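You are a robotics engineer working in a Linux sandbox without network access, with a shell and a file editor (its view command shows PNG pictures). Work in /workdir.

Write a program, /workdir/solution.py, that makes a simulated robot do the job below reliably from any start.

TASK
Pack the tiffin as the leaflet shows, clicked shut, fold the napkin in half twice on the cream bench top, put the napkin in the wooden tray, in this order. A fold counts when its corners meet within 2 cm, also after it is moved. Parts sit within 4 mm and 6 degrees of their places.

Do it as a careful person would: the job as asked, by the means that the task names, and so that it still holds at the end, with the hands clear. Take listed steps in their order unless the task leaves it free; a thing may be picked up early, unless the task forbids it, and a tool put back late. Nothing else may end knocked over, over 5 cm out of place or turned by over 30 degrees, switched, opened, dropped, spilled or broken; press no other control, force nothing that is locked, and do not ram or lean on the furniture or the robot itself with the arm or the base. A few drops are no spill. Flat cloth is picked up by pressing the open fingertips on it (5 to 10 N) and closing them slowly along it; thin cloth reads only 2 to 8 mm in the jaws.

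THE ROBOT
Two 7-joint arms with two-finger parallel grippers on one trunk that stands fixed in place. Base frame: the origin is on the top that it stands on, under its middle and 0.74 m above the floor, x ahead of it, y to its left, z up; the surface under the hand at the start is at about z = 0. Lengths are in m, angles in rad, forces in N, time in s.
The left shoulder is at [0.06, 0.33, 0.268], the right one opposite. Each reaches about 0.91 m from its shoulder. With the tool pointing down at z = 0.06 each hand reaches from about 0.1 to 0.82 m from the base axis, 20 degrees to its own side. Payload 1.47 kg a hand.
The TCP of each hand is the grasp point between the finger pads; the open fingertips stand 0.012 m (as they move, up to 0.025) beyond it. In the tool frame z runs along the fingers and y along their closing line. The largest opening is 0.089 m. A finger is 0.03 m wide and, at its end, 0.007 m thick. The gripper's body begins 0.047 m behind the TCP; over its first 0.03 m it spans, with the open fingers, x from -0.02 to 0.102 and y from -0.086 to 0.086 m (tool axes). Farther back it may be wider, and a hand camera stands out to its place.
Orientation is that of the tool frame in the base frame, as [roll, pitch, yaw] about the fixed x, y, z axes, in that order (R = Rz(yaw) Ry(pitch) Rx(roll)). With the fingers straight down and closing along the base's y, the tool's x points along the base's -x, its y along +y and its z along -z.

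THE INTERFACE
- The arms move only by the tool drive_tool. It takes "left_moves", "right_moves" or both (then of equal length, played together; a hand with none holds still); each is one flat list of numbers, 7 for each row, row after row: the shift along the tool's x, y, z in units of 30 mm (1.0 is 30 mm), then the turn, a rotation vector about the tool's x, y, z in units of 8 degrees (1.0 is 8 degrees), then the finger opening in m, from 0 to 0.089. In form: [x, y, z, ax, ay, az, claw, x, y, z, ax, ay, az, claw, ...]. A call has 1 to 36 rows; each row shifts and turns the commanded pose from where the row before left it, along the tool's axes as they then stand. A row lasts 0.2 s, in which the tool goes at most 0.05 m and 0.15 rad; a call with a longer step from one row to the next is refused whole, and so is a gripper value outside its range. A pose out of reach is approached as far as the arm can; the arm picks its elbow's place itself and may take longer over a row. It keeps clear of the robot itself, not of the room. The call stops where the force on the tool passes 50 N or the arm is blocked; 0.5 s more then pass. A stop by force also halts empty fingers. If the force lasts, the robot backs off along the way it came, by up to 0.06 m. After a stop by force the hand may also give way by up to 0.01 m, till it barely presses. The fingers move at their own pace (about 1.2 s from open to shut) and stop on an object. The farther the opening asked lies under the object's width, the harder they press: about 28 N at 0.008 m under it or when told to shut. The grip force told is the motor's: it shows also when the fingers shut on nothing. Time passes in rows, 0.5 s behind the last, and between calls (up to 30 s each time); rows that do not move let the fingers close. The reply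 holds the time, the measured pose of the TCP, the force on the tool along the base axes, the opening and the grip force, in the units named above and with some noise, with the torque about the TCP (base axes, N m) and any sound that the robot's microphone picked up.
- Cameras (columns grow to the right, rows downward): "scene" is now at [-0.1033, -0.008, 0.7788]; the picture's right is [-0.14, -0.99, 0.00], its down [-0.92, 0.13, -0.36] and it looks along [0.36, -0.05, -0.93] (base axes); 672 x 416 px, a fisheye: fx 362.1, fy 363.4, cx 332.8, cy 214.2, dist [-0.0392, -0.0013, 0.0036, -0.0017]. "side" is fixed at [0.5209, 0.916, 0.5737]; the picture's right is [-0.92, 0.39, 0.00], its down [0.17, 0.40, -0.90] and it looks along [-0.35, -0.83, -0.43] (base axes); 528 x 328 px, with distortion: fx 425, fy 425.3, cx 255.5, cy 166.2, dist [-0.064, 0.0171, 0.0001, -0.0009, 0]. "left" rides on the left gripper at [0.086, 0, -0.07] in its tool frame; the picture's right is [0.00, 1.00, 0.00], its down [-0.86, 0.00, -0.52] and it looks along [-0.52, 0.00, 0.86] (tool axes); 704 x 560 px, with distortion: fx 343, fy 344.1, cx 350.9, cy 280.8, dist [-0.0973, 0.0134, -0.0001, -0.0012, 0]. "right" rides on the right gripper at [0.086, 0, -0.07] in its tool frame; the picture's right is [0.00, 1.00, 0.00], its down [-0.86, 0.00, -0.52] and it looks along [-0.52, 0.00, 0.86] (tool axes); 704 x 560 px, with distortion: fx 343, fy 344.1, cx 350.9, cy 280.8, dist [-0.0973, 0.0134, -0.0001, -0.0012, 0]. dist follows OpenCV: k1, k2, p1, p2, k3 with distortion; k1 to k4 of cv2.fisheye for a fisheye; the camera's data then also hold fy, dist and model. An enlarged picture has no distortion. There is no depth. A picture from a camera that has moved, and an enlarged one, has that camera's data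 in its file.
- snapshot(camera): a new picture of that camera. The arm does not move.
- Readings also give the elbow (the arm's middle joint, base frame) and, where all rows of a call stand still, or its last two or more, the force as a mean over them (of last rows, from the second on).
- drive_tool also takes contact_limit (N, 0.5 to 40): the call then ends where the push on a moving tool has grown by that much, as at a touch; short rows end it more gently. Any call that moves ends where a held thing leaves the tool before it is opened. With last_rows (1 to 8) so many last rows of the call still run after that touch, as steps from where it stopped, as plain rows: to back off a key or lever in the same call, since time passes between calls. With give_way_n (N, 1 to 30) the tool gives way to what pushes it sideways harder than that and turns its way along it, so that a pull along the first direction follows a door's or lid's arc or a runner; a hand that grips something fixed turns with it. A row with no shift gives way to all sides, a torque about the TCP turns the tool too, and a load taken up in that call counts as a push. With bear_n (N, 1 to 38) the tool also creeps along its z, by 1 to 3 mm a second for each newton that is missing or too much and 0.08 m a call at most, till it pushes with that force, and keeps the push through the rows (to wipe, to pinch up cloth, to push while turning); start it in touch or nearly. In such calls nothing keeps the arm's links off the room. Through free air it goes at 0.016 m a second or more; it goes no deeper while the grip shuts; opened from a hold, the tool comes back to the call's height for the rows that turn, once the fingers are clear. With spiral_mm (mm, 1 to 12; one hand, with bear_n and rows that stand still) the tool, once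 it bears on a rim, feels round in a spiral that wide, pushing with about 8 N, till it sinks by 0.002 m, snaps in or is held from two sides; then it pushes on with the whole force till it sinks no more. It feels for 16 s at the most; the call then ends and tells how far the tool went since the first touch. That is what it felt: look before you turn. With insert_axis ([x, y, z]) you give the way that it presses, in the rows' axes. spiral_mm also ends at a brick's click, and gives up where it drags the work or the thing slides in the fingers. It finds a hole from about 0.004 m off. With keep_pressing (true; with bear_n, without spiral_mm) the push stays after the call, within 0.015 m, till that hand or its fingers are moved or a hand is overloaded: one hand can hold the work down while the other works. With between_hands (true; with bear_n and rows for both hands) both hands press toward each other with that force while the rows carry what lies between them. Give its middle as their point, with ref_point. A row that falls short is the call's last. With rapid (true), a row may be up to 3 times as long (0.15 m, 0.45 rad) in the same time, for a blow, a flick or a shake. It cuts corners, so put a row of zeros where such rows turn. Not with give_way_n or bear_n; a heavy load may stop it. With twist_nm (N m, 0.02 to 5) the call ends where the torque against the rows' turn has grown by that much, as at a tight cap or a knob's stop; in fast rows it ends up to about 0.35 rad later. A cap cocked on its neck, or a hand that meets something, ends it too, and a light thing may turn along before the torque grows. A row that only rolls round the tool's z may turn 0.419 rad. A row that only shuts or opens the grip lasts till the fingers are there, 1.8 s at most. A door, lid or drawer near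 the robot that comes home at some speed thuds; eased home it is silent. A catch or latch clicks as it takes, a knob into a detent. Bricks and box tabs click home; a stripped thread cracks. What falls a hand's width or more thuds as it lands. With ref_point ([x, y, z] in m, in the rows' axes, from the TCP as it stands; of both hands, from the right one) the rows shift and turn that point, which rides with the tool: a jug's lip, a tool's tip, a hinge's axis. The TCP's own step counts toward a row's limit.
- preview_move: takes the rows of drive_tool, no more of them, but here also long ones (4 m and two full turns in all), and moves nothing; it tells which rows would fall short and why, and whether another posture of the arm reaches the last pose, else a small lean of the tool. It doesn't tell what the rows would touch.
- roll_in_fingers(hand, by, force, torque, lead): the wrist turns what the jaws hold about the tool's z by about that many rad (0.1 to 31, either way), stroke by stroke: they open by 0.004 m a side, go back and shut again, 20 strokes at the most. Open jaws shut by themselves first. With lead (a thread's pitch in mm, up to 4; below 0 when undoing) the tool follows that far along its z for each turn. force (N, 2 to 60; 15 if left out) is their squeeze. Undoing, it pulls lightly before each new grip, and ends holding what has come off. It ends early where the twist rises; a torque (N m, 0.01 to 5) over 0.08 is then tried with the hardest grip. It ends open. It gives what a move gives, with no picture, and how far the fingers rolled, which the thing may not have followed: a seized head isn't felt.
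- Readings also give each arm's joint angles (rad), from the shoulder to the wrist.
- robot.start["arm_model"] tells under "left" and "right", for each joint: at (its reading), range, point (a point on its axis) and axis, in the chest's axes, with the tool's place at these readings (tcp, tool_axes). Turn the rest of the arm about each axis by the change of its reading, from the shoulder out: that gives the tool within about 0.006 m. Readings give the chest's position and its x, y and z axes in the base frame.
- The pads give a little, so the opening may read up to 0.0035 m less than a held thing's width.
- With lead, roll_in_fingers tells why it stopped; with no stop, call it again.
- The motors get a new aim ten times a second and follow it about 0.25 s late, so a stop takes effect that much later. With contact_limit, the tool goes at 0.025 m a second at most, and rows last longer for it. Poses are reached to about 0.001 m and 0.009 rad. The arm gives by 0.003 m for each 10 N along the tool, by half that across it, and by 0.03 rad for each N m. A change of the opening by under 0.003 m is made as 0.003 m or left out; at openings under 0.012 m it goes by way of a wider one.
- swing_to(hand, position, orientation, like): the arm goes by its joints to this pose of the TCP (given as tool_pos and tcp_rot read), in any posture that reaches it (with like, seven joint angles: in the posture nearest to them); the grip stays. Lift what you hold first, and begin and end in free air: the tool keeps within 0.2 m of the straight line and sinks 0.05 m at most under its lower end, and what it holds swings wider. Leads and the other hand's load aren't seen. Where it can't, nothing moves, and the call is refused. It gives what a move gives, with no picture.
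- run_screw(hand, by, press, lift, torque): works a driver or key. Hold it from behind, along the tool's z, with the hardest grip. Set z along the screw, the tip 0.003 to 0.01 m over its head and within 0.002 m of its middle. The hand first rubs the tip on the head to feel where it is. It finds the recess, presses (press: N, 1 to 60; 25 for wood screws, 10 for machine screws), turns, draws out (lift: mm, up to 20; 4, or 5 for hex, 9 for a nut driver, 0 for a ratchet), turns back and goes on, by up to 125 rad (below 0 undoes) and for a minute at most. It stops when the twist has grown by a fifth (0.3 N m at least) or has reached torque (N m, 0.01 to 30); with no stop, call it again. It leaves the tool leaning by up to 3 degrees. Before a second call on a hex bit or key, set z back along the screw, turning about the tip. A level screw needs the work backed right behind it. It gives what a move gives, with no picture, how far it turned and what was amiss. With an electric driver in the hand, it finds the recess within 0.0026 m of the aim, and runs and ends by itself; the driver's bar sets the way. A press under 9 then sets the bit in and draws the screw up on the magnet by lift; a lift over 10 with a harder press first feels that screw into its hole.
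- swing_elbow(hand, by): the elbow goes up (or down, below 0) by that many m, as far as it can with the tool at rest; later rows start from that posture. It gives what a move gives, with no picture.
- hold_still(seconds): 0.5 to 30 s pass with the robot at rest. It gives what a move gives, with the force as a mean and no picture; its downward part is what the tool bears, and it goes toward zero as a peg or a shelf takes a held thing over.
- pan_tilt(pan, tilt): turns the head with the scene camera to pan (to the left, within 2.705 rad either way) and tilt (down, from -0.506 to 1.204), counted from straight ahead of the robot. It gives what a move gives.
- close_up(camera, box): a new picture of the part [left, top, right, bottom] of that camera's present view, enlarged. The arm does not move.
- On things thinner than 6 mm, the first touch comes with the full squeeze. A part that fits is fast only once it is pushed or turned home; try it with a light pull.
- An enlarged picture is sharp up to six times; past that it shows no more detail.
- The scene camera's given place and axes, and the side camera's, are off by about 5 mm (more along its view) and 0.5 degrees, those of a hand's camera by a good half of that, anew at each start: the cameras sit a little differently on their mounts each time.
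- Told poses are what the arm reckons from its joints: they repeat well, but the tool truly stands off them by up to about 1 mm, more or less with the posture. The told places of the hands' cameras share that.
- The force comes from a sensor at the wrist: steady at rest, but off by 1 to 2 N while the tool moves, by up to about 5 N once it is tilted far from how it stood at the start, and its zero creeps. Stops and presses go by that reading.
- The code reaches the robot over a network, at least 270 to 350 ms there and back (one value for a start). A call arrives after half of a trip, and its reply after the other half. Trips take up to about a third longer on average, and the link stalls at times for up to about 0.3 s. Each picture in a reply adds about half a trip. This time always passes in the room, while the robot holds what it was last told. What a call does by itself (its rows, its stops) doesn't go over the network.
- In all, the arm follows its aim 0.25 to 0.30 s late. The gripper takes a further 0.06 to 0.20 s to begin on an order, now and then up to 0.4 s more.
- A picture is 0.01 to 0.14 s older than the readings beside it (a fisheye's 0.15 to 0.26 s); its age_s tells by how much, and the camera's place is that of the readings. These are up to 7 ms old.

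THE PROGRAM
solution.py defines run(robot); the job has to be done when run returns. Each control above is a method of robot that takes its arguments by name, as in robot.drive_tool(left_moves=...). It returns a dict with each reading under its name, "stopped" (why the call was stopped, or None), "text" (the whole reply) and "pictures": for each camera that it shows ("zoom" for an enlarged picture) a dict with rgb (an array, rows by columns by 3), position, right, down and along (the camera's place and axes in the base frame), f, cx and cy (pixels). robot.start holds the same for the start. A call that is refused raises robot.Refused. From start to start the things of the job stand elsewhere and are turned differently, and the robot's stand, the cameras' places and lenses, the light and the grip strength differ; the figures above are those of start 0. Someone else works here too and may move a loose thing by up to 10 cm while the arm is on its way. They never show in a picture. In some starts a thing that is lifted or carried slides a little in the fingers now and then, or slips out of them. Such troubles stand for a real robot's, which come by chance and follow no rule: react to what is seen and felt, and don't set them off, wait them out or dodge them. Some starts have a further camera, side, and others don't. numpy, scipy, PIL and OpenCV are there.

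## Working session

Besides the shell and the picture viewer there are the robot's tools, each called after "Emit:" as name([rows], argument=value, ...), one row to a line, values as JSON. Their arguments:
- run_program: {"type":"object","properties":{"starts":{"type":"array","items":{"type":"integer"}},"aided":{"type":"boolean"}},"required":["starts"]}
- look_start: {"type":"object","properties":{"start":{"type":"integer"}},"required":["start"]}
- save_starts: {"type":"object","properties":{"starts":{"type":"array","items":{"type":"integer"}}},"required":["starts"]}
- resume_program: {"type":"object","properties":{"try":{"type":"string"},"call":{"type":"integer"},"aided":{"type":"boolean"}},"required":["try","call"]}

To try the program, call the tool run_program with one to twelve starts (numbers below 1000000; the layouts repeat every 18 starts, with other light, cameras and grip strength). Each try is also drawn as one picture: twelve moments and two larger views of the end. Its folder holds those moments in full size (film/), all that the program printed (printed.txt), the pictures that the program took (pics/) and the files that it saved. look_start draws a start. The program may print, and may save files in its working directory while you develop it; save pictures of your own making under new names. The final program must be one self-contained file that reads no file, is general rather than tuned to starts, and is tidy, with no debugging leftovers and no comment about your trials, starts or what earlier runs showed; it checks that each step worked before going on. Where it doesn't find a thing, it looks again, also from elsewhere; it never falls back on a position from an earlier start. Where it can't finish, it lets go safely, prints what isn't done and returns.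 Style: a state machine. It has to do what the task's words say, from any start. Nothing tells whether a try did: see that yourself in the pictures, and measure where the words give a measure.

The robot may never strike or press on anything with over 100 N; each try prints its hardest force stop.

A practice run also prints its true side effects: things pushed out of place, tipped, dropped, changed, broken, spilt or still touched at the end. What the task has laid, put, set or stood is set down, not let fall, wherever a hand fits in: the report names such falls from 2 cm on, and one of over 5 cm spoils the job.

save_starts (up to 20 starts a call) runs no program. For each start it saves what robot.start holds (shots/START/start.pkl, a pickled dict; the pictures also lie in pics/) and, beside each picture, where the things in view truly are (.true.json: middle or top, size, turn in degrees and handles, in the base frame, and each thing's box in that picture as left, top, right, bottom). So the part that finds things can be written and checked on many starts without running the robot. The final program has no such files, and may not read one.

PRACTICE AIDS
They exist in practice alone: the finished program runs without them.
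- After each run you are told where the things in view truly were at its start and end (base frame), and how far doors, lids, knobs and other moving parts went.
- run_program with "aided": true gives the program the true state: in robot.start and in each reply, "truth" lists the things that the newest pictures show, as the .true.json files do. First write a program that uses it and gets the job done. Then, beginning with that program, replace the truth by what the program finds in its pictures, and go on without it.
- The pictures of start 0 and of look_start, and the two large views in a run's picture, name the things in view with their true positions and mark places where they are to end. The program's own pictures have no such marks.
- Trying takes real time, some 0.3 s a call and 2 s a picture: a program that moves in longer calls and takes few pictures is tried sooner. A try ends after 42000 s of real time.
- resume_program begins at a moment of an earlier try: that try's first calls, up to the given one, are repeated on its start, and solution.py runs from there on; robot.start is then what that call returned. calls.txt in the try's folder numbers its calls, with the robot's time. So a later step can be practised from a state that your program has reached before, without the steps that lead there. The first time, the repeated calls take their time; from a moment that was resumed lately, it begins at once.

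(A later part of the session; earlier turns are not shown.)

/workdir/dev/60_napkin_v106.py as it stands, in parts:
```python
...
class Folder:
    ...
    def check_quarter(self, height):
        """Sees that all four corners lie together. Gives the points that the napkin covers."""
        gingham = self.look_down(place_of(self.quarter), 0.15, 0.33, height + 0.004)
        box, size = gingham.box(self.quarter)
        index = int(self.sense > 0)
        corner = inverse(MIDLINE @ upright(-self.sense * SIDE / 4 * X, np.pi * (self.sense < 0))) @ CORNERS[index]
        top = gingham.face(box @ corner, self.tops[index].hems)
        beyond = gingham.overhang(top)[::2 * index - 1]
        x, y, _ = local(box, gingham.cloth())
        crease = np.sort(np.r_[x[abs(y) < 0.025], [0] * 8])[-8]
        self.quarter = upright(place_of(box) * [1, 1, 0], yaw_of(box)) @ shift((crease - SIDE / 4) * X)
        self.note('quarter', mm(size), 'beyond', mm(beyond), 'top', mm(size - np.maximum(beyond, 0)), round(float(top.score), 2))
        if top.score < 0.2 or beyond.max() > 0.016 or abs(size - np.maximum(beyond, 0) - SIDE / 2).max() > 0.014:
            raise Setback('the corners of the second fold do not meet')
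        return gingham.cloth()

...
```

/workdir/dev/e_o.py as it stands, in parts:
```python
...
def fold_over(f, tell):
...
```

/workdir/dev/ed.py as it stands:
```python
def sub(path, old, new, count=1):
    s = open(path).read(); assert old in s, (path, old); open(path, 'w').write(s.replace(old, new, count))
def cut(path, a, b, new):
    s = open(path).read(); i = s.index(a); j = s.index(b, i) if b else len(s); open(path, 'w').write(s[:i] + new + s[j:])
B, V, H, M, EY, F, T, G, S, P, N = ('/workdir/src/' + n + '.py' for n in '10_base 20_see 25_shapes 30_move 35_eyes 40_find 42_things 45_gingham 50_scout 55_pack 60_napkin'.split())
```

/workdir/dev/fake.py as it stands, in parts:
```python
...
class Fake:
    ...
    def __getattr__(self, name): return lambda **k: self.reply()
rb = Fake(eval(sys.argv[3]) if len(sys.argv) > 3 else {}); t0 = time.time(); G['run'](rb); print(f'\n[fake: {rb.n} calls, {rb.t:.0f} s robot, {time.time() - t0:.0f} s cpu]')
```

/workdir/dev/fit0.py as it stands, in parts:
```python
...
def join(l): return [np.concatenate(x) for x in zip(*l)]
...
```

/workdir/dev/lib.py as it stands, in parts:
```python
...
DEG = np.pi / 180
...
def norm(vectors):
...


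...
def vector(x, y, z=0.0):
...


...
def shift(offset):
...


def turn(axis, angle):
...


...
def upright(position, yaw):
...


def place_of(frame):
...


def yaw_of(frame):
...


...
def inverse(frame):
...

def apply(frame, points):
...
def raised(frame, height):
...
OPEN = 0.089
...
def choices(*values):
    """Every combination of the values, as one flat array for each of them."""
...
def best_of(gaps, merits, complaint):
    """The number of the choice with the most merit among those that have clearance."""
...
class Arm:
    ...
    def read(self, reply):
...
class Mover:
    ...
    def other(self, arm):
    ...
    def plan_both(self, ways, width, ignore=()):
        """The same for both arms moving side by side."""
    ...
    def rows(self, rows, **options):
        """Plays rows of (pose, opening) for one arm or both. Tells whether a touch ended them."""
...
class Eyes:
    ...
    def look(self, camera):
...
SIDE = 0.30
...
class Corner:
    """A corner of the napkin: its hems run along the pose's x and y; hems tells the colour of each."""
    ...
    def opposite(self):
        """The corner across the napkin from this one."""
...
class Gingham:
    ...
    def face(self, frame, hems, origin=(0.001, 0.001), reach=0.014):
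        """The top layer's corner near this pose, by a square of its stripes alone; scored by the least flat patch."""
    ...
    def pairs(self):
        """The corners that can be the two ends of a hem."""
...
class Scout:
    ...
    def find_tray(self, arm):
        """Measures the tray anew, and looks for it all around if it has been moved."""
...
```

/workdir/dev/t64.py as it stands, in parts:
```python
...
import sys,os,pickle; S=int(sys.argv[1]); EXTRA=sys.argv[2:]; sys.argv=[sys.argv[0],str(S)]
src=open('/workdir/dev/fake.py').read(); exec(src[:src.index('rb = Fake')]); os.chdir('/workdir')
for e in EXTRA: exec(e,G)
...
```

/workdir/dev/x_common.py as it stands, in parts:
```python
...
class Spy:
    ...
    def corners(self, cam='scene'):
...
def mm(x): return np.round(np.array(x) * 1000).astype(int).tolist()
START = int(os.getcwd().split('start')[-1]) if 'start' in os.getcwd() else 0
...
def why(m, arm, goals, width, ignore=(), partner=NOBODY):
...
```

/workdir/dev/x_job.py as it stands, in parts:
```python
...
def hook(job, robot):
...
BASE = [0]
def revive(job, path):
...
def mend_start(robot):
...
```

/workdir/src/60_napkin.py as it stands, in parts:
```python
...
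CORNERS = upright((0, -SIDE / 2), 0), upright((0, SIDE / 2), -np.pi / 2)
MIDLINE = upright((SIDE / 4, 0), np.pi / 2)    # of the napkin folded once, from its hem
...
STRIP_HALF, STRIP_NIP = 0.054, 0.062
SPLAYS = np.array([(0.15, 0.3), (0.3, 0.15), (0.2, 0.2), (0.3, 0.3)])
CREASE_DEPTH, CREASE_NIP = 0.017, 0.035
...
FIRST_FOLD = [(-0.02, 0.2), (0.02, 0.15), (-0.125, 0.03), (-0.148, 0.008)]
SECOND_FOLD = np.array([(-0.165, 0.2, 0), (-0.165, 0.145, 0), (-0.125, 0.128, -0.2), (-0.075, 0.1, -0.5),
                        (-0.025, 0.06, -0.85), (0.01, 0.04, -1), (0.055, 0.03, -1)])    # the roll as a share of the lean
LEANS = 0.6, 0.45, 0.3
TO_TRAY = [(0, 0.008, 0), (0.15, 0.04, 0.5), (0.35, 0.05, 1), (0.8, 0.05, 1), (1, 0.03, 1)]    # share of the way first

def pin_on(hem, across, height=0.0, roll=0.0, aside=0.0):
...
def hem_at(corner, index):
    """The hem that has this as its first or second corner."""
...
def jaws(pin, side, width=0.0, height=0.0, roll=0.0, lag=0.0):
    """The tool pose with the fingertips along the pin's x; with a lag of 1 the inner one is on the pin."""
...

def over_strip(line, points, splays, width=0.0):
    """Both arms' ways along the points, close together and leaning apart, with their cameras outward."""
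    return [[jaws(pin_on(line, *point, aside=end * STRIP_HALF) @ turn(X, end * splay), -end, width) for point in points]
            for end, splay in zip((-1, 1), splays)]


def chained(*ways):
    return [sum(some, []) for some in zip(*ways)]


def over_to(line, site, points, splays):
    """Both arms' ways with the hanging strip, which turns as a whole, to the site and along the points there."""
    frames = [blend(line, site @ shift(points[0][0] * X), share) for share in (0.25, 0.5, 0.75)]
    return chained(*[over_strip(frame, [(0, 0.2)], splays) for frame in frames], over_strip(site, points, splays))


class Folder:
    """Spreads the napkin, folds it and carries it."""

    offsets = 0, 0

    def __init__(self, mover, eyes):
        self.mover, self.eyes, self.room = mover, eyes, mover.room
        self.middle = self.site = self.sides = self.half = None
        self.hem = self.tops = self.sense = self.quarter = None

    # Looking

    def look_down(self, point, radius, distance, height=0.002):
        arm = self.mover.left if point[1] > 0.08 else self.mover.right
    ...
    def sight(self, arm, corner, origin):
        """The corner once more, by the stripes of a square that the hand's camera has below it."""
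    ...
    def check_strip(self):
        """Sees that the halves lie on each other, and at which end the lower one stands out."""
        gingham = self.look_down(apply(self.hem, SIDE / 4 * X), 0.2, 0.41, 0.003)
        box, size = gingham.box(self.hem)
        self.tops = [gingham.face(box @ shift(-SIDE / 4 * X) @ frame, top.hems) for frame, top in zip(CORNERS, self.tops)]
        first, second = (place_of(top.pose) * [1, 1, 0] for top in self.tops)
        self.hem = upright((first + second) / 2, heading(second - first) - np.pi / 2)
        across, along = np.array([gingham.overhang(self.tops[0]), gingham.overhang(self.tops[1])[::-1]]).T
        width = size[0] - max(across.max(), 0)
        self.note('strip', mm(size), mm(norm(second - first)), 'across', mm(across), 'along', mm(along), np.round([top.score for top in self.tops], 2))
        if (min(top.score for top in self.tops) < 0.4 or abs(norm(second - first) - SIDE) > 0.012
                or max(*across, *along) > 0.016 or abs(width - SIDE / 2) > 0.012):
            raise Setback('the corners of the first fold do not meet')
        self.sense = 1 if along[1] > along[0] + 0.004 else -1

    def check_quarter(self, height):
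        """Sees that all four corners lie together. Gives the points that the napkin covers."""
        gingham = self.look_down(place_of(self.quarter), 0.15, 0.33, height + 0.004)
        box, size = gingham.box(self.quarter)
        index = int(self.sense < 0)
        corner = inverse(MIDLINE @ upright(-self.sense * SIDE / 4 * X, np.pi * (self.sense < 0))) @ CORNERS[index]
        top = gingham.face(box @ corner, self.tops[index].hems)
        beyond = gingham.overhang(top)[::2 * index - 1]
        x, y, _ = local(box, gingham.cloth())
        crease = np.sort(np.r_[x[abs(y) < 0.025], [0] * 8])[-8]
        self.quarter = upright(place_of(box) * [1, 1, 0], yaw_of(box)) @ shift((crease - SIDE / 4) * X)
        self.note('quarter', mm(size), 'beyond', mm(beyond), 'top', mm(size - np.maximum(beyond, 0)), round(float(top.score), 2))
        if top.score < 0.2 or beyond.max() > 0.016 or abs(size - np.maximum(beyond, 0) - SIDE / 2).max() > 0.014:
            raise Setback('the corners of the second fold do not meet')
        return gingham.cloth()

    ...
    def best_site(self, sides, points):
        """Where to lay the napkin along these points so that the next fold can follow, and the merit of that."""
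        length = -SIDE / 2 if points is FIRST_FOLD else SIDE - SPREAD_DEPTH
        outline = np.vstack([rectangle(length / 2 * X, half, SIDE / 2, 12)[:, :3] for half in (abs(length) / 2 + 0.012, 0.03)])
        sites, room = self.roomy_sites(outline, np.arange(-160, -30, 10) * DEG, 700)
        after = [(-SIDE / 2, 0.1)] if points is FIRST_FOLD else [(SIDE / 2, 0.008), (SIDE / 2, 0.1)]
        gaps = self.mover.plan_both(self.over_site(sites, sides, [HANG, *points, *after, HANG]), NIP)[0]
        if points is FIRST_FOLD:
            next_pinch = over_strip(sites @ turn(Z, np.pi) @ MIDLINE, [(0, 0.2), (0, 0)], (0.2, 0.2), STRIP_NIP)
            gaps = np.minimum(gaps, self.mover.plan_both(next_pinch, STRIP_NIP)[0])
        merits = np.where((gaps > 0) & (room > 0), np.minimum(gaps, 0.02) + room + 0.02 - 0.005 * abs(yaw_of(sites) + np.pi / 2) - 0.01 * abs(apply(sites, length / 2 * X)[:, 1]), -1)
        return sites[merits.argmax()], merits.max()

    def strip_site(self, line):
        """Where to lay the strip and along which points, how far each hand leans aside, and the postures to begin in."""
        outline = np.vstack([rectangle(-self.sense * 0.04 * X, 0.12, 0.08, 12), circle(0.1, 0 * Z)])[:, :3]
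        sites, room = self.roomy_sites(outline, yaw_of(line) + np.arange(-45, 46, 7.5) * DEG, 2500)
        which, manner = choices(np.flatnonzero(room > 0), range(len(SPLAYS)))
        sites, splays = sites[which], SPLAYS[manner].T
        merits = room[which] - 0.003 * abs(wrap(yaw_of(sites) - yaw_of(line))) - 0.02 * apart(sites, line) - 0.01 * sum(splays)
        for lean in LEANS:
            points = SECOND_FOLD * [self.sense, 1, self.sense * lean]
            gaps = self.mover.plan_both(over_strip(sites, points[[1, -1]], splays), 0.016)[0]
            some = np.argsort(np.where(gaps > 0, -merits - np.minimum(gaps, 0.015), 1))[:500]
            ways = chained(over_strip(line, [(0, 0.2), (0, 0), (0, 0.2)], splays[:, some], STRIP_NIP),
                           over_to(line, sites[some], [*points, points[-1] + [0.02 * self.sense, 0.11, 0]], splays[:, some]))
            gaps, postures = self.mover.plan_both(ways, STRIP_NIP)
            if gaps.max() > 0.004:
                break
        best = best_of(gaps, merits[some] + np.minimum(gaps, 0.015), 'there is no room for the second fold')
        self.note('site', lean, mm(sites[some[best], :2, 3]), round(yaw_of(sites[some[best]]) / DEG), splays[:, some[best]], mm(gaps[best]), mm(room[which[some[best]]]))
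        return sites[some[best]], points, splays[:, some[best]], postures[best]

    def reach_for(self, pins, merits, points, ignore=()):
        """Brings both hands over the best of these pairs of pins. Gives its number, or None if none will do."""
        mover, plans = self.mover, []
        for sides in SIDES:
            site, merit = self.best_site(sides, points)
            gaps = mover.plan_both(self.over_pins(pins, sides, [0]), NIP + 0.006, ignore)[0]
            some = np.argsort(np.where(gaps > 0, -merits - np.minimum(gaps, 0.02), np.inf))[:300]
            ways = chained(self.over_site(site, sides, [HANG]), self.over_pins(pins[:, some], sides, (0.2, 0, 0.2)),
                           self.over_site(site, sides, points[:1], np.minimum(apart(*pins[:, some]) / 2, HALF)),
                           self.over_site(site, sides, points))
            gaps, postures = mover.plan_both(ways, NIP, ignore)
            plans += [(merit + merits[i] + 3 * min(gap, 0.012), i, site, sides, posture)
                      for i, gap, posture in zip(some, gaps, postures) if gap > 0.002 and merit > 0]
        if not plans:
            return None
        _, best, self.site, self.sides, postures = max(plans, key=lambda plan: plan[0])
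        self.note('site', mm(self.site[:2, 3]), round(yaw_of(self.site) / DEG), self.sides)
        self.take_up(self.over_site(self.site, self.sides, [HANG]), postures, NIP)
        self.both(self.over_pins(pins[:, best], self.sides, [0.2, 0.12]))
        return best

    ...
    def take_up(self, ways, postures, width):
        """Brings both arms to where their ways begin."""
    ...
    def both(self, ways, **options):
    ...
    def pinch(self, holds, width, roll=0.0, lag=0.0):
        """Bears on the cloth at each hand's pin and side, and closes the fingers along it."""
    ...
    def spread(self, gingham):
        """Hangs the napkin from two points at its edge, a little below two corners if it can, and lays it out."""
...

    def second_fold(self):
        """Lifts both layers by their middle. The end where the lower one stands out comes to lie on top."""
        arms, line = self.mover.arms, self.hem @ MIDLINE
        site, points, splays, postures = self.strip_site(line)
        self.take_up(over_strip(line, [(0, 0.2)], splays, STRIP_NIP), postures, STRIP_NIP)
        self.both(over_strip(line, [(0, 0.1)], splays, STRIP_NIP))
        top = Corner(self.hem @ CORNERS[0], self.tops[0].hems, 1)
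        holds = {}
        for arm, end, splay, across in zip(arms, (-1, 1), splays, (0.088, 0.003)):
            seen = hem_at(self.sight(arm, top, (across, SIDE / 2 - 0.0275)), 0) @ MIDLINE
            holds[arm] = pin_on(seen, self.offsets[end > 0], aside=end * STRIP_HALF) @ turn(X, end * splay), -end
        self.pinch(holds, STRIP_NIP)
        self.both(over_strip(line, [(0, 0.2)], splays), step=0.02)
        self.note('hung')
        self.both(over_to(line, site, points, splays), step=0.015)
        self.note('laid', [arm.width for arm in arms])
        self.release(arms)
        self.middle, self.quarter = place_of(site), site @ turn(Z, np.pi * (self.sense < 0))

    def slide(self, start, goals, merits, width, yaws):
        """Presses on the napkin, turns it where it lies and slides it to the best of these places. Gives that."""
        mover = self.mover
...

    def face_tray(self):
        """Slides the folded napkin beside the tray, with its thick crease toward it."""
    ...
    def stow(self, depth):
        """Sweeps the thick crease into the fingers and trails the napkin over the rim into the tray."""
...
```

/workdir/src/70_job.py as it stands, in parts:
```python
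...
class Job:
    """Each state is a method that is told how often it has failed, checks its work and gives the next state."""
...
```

Emit:
resume_program(try="107_start1", call=88, aided=true)

```text
start 1: the program ran to its end; ended at 326 s after 40 calls; force stops 0; side effects: none; picture: runs/112_start1/film.png
truly, at the start (base frame, m): tiffin carrier middle [0.271, 0.029, 0.077], turned -91.0 degrees; yellow tin middle [0.462, 0.327, 0.029], turned -92.0 degrees; green tin middle [0.457, 0.207, 0.029], turned -92.0 degrees; red tin middle [0.345, 0.332, 0.029], turned -92.0 degrees; pickle pot middle [0.257, 0.372, 0.022], turned -92.0 degrees; steel cover middle [0.336, 0.185, 0.022], turned 90.0 degrees; tiffin spoon middle [0.206, 0.372, 0.066], turned -92.0 degrees; salt pot middle [0.254, 0.308, 0.027], turned -92.0 degrees; pickle lid middle [0.251, 0.245, 0.016], turned 88.0 degrees; carrying handle middle [0.156, 0.197, 0.014], turned 128.0 degrees; salt lid middle [0.249, 0.177, 0.016], turned 88.0 degrees; napkin middle [0.356, -0.18, 0.014], its own corners [[0.338, -0.231, 0.001], [0.256, -0.178, 0.03], [0.315, -0.033, 0.001], [0.505, -0.216, 0.003]], 41% lying open; cream bench top top [0.332, -0.075, 0.0], turned 90.0 degrees; napkin tray top [0.317, -0.454, 0.005], turned -84.0 degrees; leaflet middle [0.603, -0.175, 0.133], turned -87.0 degrees; yellow chopping board middle [0.345, 0.272, 0.023], turned -92.0 degrees
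truly, at the end (base frame, m): tiffin carrier middle [0.38, 0.52, 0.077], turned -91.0 degrees; yellow tin middle [0.462, 0.327, 0.029], turned -92.0 degrees; green tin middle [0.457, 0.207, 0.029], turned -92.0 degrees; red tin middle [0.345, 0.332, 0.029], turned -92.0 degrees; pickle pot middle [0.257, 0.372, 0.022], turned -92.0 degrees; steel cover middle [0.336, 0.185, 0.022], turned 90.0 degrees; tiffin spoon middle [0.206, 0.372, 0.066], turned -92.0 degrees; salt pot middle [0.254, 0.308, 0.027], turned -92.0 degrees; pickle lid middle [0.251, 0.245, 0.016], turned 88.0 degrees; carrying handle middle [0.156, 0.197, 0.014], turned 128.0 degrees; salt lid middle [0.249, 0.177, 0.016], turned 88.0 degrees; napkin middle [0.203, -0.009, 0.003], its own corners [[0.131, -0.073, 0.013], [0.142, -0.082, 0.001], [0.138, -0.089, 0.002], [0.125, -0.08, 0.008]], 27% lying open; cream bench top top [0.332, -0.075, 0.0], turned 90.0 degrees; napkin tray top [0.317, -0.454, 0.005], turned -84.0 degrees; yellow chopping board middle [0.345, 0.272, 0.023], turned -92.0 degrees; wooden tray middle [0.317, -0.454, 0.011], turned -84.0 degrees
1 [6, -1000, 5, -1000] [0.15 0.3 ] flat [[-6,-5],[-1,-1],[3,1],[-3,-4]]; w [32, 32] pinched [[49,-8,1],[58,-3,2],[-5,7,2],[-9,-1,1]]; down [[-93,-8,7],[-84,-2,7],[-3,7,2],[-7,-1,1]]; open [[-97,-8,5],[-95,-3,7],[-3,6,2],[-7,-1,1]]; done [[-5,-9,16],[11,-1,11],[0,9,2],[-4,1,1]] =23; done [[7,-7,13],[13,0,8],[0,9,2],[-4,2,1]] =21;
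```

```bash
cd /workdir; python3 dev/mont.py v/a.png 3 450 $(ls runs/112_start1/pics/*zoom.png | tail -6)
```

```text
(no output)
```

View /workdir/v/a.png

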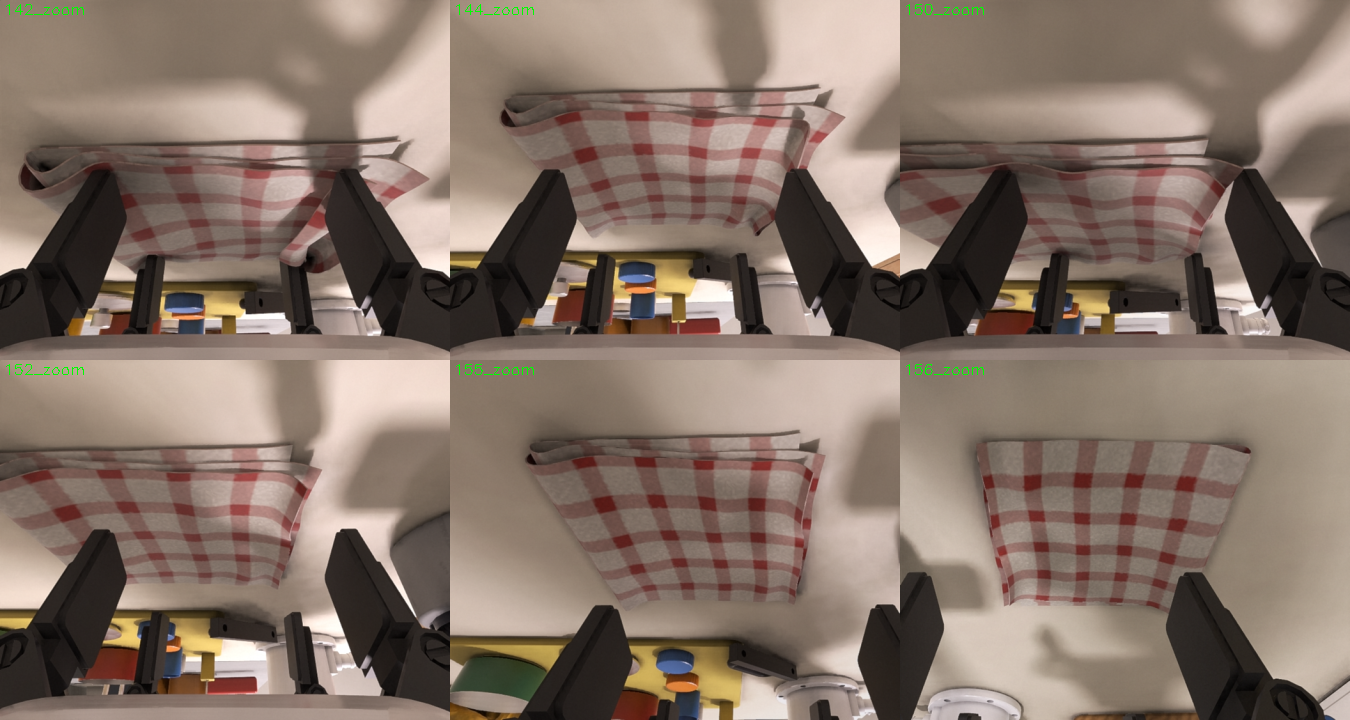

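```bash
cd /workdir && cp src/60_napkin.py dev/60_napkin_v107.py
PYTHONPATH=dev python3 - <<'EOF'
from ed import *
cut(N,"SECOND_FOLD = np.array(","TO_TRAY =","""END_PINCH = -0.0815
FOLD_OVER = [(END_PINCH, 0.015), (END_PINCH + 0.014, 0.04), (-0.025, 0.057), (0.02, 0.057)]
LANDING = [(0.05, 0.04), (0.0735, 0.012)]
STROKES = 0.0335, 0.07
""")
cut(N,"def over_strip(","def chained(",'''def strip_holds(line, along, splays):
    """Each hand's pin and side on the strip: close together and leaning apart, with the cameras outward."""
    return [(pin_on(line, along, aside=end * STRIP_HALF) @ turn(X, end * splay), -end) for end, splay in zip((-1, 1), splays)]


def over_strip(line, sense, points, splays, width=0.0, lag=0):
    """Both arms' ways along the points, which count from the strip's middle in the sense of the fold."""
    poses = [[jaws(*hold, width, height, 0, sense * lag) for hold in strip_holds(line, sense * along, splays)]
             for along, height in points]
    return [list(way) for way in zip(*poses)]


''')
cut(N,"def over_to(","class Folder:",'''def fold_over(line, sense, splays):
    """Both arms' ways through the whole second fold."""
    return chained(over_strip(line, sense, [(END_PINCH, 0.2), (END_PINCH, 0)], splays, STRIP_NIP, 1),
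                   over_strip(line, sense, [(STROKES[-1], 0), (STROKES[-1], 0.1)], splays, OPEN, -1))


''')
sub(N,"    offsets = 0, 0\n\n","")
sub(N,"self.hem = self.tops = self.sense = self.quarter = None","self.hem = self.tops = self.sense = self.splays = self.quarter = None")
sub(N,"self.sense = 1 if along[1] > along[0] + 0.004 else -1","self.sense = -1 if along[1] > along[0] + 0.004 else 1")
cut(N,"        index = int(self.sense < 0)\n","        beyond = gingham","""        index = int(self.sense > 0)
        top = gingham.face(box @ inverse(self.quarter_of(MIDLINE)) @ CORNERS[index], self.tops[index].opposite().hems)
""")
cut(N,"            next_pinch = over_strip(","        merits = np.where((gaps > 0) & (room","""            lines = sites @ turn(Z, np.pi) @ MIDLINE
            gaps = np.minimum(gaps, np.max([self.mover.plan_both(fold_over(lines, 1, splays), OPEN)[0] for splays in SPLAYS], axis=0))
""")
cut(N,"    def strip_site(","    def reach_for(",'''    def quarter_of(self, line):
        """The frame of the napkin folded over at this line, with x toward the thick crease."""
        return line @ upright(self.sense * SIDE / 4 * X, np.pi * (self.sense > 0))

''')
cut(N,"    def second_fold(self):","    def slide(self",'''    def line_by(self, arm, index):
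        """The strip's middle line, by the stripes at one of its ends as this hand sees them."""
        corner = Corner(self.hem @ CORNERS[index], self.tops[index].hems, 1)
        origin = (0.088 if arm is self.mover.left else 0.001), 0.001
        return hem_at(self.sight(arm, corner, origin[::1 - 2 * index]), index) @ MIDLINE

    def second_fold(self):
        """Pinches both layers at the end where the lower one stands out, and lays that end on the other."""
        mover, line, sense = self.mover, self.hem @ MIDLINE, self.sense
        gaps, postures = mover.plan_both(fold_over(line, sense, SPLAYS.T), OPEN)
        best = best_of(gaps, np.minimum(gaps, 0.008) - 0.01 * SPLAYS.sum(1), 'there is no room for the second fold')
        splays = self.splays = SPLAYS[best]
        self.note('site', sense, splays, mm(gaps))
        self.take_up(fold_over(line, sense, splays), postures[best], STRIP_NIP)
        self.both(over_strip(line, sense, [(END_PINCH, 0.08)], splays, STRIP_NIP, 1))
        holds = {arm: strip_holds(self.line_by(arm, int(sense < 0)), sense * END_PINCH, splays)[i] for i, arm in enumerate(mover.arms)}
        self.pinch(holds, STRIP_NIP, lag=sense)
        self.both(over_strip(line, sense, FOLD_OVER, splays), step=0.01)
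        line = self.line_by(mover.right, int(sense > 0))
        self.quarter = self.quarter_of(line)
        self.both(over_strip(line, sense, LANDING, splays), step=0.01)
        mover.rows({arm: [(arm.aim, width) for width in (0.012, 0.02, 0.03, 0.04, 0.04)] for arm in mover.arms})
        self.both([[raised(arm.aim, 0.03)] for arm in mover.arms], step=0.01)
        self.note('laid')
        for along in STROKES:
            self.stroke(line, along)
        self.both([[raised(arm.aim, 0.07)] for arm in mover.arms])
        self.middle = place_of(self.quarter)

    def stroke(self, line, along):
        """Holds the napkin down with one finger of each hand, while the other one smooths out the turned-back hem."""
        mover, widths = self.mover, [0, 0.012, *np.linspace(0.012, OPEN, 20), OPEN]
        steps = chained(*[over_strip(line, self.sense, [(along, 0)], self.splays, width, -1) for width in widths])
        mover.rows({arm: [(arm.aim, 0)] * 2 for arm in mover.arms})
        self.both(over_strip(line, self.sense, [(along, 0.035), (along, 0.009)], self.splays), step=0.015)
        mover.rows({arm: [(arm.aim, 0)] * 8 for arm in mover.arms}, bear_n=4, keep_pressing=True)
        mover.rows({arm: [(shift(place_of(step - way[0])) @ arm.aim, width) for step, width in zip(way, widths)]
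                    for arm, way in zip(mover.arms, steps)}, bear_n=4, keep_pressing=True)
        self.both([[raised(arm.aim, 0.03)] for arm in mover.arms], step=0.015)
        self.note('stroked')

''')
EOF
cat > dev/e_u.py <<'EOF'
# resume from a strip: second fold, slide, stow; V[START] = (run, call, globals)
TRAY=True
def layer_notes(job, s):
    f = job.folder; old = f.note; st = {}
    def note(tag, *a):
        old(tag, *a)
        if tag == 'w': print('w', mm(np.array(a[0]) * 10), end=' ')
        if tag == 'strip' or tag == 'site' and f.hem is not None and 'o' not in st:
            c = apply(inverse(f.hem @ MIDLINE), s.corners()); d = np.argsort(c[:, 0]); pairs = [d[:2], d[2:]]
            top = [p[norm(s.corners()[p] - place_of(f.hem @ CORNERS[i])).argmin()] for i, p in enumerate(pairs)]
            if (top[0] - top[1]) % 2 == 0: top[1] = [q for q in pairs[1] if q != top[1]][0]
            low = [[q for q in p if q != t][0] for p, t in zip(pairs, top)]; st['o'] = [low[0], top[0], top[1], low[1]]
            print('S', str(mm((c[low] - c[top])[:, :2])).replace(' ', ''), end=' | ')
        if tag in ('laid', 'stroked', 'quarter', 'mid') and 'o' in st and (tag != 'stroked' or st.setdefault('n', []).append(1) or len(st['n']) % 2):
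            c = apply(inverse(f.quarter), s.corners())[st['o'][::f.sense]] * [-1, -f.sense, 1]; z = c[:, 2] - c[:, 2].min(); d = c - c[2]
            print(tag[0], f'x{mm(d[[0, 1, 3], 0])}', *([f'y{mm(d[[0, 1, 3], 1])} z{mm(z[:2])} ={mm(spread(c))}'] if tag == 'quarter' else []), sep='', end=' | ')
    f.note = note
def attempt(step, *a):
    try: return step(*a)
    except Setback as e: print(f'[{step.__name__}: {str(e)[:40]}]', end=' ')
def onward(job):
    f = job.folder
    job.note('STATE', 'second_fold'); f.second_fold(); attempt(f.check_quarter, 0); job.note('STATE', 'slide')
    if TRAY: job.scout.find_tray(job.mover.right); f.face_tray(); job.note('STATE', 'stow'); carry(job)
def carry(job):
    f = job.folder; attempt(f.check_quarter, 0); f.stow(CREASE_DEPTH); attempt(job.check_tray, 0)
def run(robot):
    try:
        r, call, values = V[START]; globals().update(values); mend_start(robot); job = Job(robot); BASE[0] = call; s = hook(job, robot)
        revive(job, f'/workdir/runs/{r:03d}_start{START}/st_{call}.pkl'); job.eyes.look('left'); job.eyes.look('right')
        layer_notes(job, s); job.folder.sense = 1; onward(job)
    except Exception: print(traceback.format_exc()[-400:].replace('^', '').replace('~', ''))
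EOF
cat > dev/v4.py <<'EOF'
CALLS={0:120,1:88,11:104,15:103,17:117,2:120,4:118,5:109,6:126,7:117,8:97}
V={k:(107,CALLS[k],{}) for k in CALLS}
EOF
dev/build.sh dev/x_common.py dev/x_job.py dev/e_u.py dev/v4.py
cat > dev/t65.py <<'EOF'
# offline: feasibility of the fold-over on run 107's strips
import sys,os,pickle; sys.argv=[sys.argv[0],'1']
src=open('/workdir/dev/fake.py').read(); exec(src[:src.index('rb = Fake')]); os.chdir('/workdir'); globals().update(G)
for S,(r,call,values) in V.items():
    rb=Fake(); job=Job(rb); revive(job,f'runs/{r:03d}_start{S}/st_{call}.pkl'); f=job.folder; m=job.mover; line=f.hem@MIDLINE
    print(S,mm(place_of(line)),round(yaw_of(line)/DEG),[mm(m.plan_both(fold_over(line,s,SPLAYS.T),OPEN)[0]) for s in (1,-1)])
EOF
python3 dev/t65.py; cat src/70_job.py
```

```text
0 [303, -99, 0] 180 [[-1000, -1000, 7, -1000], [1, -1000, 3, -1000]]
1 [288, -5, 0] -180 [[14, -1000, 8, -1000], [6, -1000, 1, -1000]]
11 [273, -8, 0] 170 [[-1000, -1000, -1000, -1000], [-1000, -1000, -1000, -1000]]
15 [287, 44, 0] -179 [[-1000, -1000, -1000, -1000], [-1000, -1000, -1000, -1000]]
17 [260, 53, 0] -171 [[-1000, -1000, -1000, -1000], [-1000, -1000, -1000, -1000]]
2 [305, 14, 0] -180 [[-1000, 4, 8, -1000], [-1000, -1000, -1000, -1000]]
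4 [303, -13, 0] 179 [[7, 1, 8, 1], [4, -1000, 8, -1000]]
5 [301, 25, 0] -180 [[-1000, 6, 6, -1000], [-1000, -1000, -1000, -1000]]
6 [285, -127, 0] 180 [[-1000, -1000, -1000, -1000], [-1000, -1000, 3, -1000]]
7 [305, -16, 0] 179 [[15, 0, -1000, 15], [-1000, -1000, -1000, -1000]]
8 [289, 15, 0] 180 [[-1000, -1000, -1000, -1000], [-1000, -1000, -1000, -1000]]


# ------------------------------------------------------- the state machine

class Job:
    """Each state is a method that is told how often it has failed, checks its work and gives the next state."""

    def __init__(self, robot):
        self.mover = Mover(robot)
        self.eyes = Eyes(self.mover)
        self.scout = Scout(self.mover, self.eyes)
        self.packer = Packer(self.mover, self.eyes, self.scout)
        self.folder = Folder(self.mover, self.eyes)
        self.waiting, self.spreads = list(PARTS), 0
        self.to_do = ['packing the tiffin', 'folding the napkin', 'putting the napkin in the tray']
        self.after_setback = {self.check_first_fold: self.first_fold, self.check_second_fold: self.first_fold,
                              self.second_fold: self.check_first_fold, self.stow: self.check_second_fold,
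                              self.check_tray: self.first_fold}

    def survey(self, failures):
        self.scout.survey(failures)
        self.scout.find_carrier_again(self.mover.left)
        return self.uncover

    def uncover(self, failures):
        """Frees the carrier if the napkin lies on it."""
        for _ in range(3):
            cloth = KDTree(self.folder.inspect().cloth()[:, :2])
            if len(self.scout.covered(cloth)) < 3:
                return self.calibrate
            self.packer.draw_out(cloth)
            self.scout.find_carrier_again(self.mover.left)
        raise Setback('the napkin stays on the carrier')

    def calibrate(self, failures):
        if failures:
            self.scout.find_carrier_again(self.mover.left)
        for arm, first in zip(self.mover.arms, (-120, -150)):
            self.scout.calibrate(arm, first + 35 * failures + np.array([0, 120, 240]))
        return self.find_parts

    def find_parts(self, failures):
        if SPOON.name not in self.scout.places:
            self.scout.find_spoon()
        self.scout.search(PARTS[-2::-1], turned=0.6 * failures)
        return self.pack

    def pack(self, failures):
        self.packer.pack(self.waiting[0])
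        self.note('PACKED', self.waiting[0].name)
        self.waiting.pop(0)
        if self.waiting:
            return self.park if self.waiting == [SPOON] else self.pack
        self.to_do.pop(0)
        return self.first_fold

    def park(self, failures):
        """Moves the tiffin to the emptied board, which frees the bench top for the napkin."""
        if failures:
            self.scout.find_carrier_again(self.mover.left)
        self.packer.park()
        return self.pack

    def first_fold(self, failures):
        gingham = self.folder.inspect()
        pair = self.folder.flat_pair(gingham)
        if pair and failures < 2 and self.folder.first_fold(pair):
            return self.check_first_fold
        self.spreads += 1
        if self.spreads > 14:
            raise Setback('the napkin does not come to lie flat')
        self.folder.spread(gingham)
        return self.first_fold

    def check_first_fold(self, failures):
        self.folder.check_strip()
        return self.second_fold

    def second_fold(self, failures):
        if failures > 1:
            return self.first_fold
        self.folder.second_fold()
        return self.check_second_fold

    def check_second_fold(self, failures):
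        self.folder.check_quarter(0)
        return self.stow

    def stow(self, failures):
        self.scout.find_tray(self.mover.right)
        self.folder.face_tray()
        self.folder.check_quarter(0)
        self.folder.stow(CREASE_DEPTH + 0.002 * failures)
        return self.check_tray

    def check_tray(self, failures):
        x, y, _ = local(self.mover.room.tray, self.folder.check_quarter(TRAY_FLOOR))
        self.note('in tray', mm(np.quantile(np.maximum(abs(x), abs(y)), 0.995)))
        if np.quantile(np.maximum(abs(x), abs(y)), 0.995) > TRAY_HALF - TRAY_WALL:
            raise Setback('the napkin does not lie inside the tray')
        self.to_do.clear()
        return None

    def recover(self, setback):
        """Sets down what the hands hold, opens them and draws them back."""
        with suppress(Setback):
            self.folder.let_down()
        for arm in self.mover.arms:
            with suppress(Setback):
                if len(arm.load) and not isinstance(setback, Slipped):
                    self.packer.put_back(arm)
            with suppress(Setback):
                if len(arm.load) or arm.pose[2, 3] < 0.2:
                    self.packer.let_go(arm)
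                    self.packer.clear_off(arm)

    def run(self, state):
        failures, setbacks = {}, 0
        while state:
            self.note('STATE', state.__name__)
            try:
                following = state(failures.get(state, 0))
                state, failures = following, {**failures, state: 0}
            except Setback as setback:
                print(f'{state.__name__}: {setback}')
                self.note('SETBACK', state.__name__, setback)
                self.recover(setback)
                failures[state], setbacks = failures.get(state, 0) + 1, setbacks + 1
                if failures[state] > 6 or setbacks > 40:
                    break
                state = self.after_setback.get(state, state)
        for arm in self.mover.arms:
            with suppress(Setback):
                self.mover.rest(arm)
        print('Not done: ' + ', '.join(self.to_do) if self.to_do else 'Done.')


def run(robot):
    job = Job(robot)
    job.run(job.survey)
```

```bash
cd /workdir && cat > dev/t66.py <<'EOF'
# offline: where the fold-over is feasible in an empty room
import sys,os,pickle; sys.argv=[sys.argv[0],'1']
src=open('/workdir/dev/fake.py').read(); exec(src[:src.index('rb = Fake')]); os.chdir('/workdir'); globals().update(G)
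rb=Fake(); job=Job(rb); f=job.folder; m=job.mover; m.room.right=-.8; m.room.leaflet=upright((.49,0,0),0)
xs,ys=np.array([.27,.29,.31,.33]),np.arange(-.2,.201,.05)
for s in (1,-1):
  for yaw in (-40,-20,0,20,40):
    x,y=choices(xs,ys); line=upright(vector(x,y),np.pi+yaw*DEG)
    g=np.max([m.plan_both(fold_over(line,s,sp),OPEN)[0] for sp in SPLAYS],axis=0).reshape(len(xs),-1)
    print(s,yaw,' | '.join(' '.join(f'{v*1000:2.0f}' if v>0 else ' .' for v in r) for r in g))
for x,y in ((.29,.015),(.287,.044),(.285,-.127)):
    line=upright((x,y,0),np.pi); w=fold_over(line,1,(.2,.2))
    print(x,y,[[why(m,a,way[i:j],OPEN) for i,j in ((0,2),(2,4))] for a,way in zip(m.arms,w)])
EOF
python3 dev/t66.py
```

```text
1 -40  .  .  .  .  .  .  .  .  . |  .  .  .  .  .  .  .  .  . |  .  .  0  .  .  3  .  .  . |  .  .  .  .  .  .  .  .  .
1 -20  .  . 11  3  .  .  .  .  . |  .  . 12  5  .  .  .  3  . |  .  2  .  9  .  .  .  3  3 |  .  .  .  .  .  .  .  .  .
1 0  .  .  .  . 17  .  .  .  . |  .  .  0  . 13  .  0  .  . |  1  8  7  7 12  7  7  8  1 |  1  1  1  1  1  1  1  1  1
1 20  .  .  .  .  .  3 11  .  . |  .  3  .  .  .  5 12  .  . |  3  3  .  .  .  9  .  1  . |  .  .  .  .  .  .  .  .  .
1 40  .  .  .  .  .  .  .  .  . |  .  .  .  .  .  .  .  .  . |  .  .  .  3  .  7  .  .  . |  .  .  .  .  .  .  .  .  .
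-1 -40  .  .  .  .  .  .  .  .  . |  .  .  3  .  9  .  .  .  . |  .  .  3  6  3  3  .  .  . |  .  .  .  .  .  .  .  .  .
-1 -20  .  .  3  3  .  .  .  .  . |  .  3  3  7  .  .  3  3  . |  .  .  3  3  .  3  .  .  . |  .  .  .  .  .  .  .  .  .
-1 0  .  .  .  .  6  .  .  .  . |  .  3  3  0  8  0  3  3  . |  .  8  3  7 11  7  3  8  . |  .  .  .  .  .  .  .  .  .
-1 20  .  .  .  .  .  3  3  .  . |  .  3  3  .  .  7  3  3  . |  .  .  .  3  .  3  3  .  . |  .  .  .  .  .  .  .  .  .
-1 40  .  .  .  .  .  .  .  .  . |  .  .  .  .  9  .  3  .  . |  4  .  .  3  3  6  3  .  . |  .  .  .  .  .  .  .  .  .
0.29 0.015 [['ok', 'ok'], ['ok', 'ok']]
0.287 0.044 [['ok', 'ik@0/3 [ 1.5 -0.2 -0.4  3.1  0.4  0.   2.3],ik@1/3 [ 0.8 -0.5  0.4  3.1  0.7  0.4  2.2],ik@0/3 [ 1.6 -0.2 -0.8  3.1 -0.5  0.   2.9]'], ['ok', 'self-4@0/3,self-4@0/3,self-4@0/3']]
0.285 -0.127 [['ok', 'ok'], ['ok', 'ik@0/3 [ 0.9 -1.9 -0.2  3.1 -0.   1.6  2.4],ik@0/3 [-1.8  0.2 -3.   3.  -3.  -0.   0.7],ik@0/3 [ 1.4 -1.   1.9  3.1  2.3  1.1  2.3]']]
```

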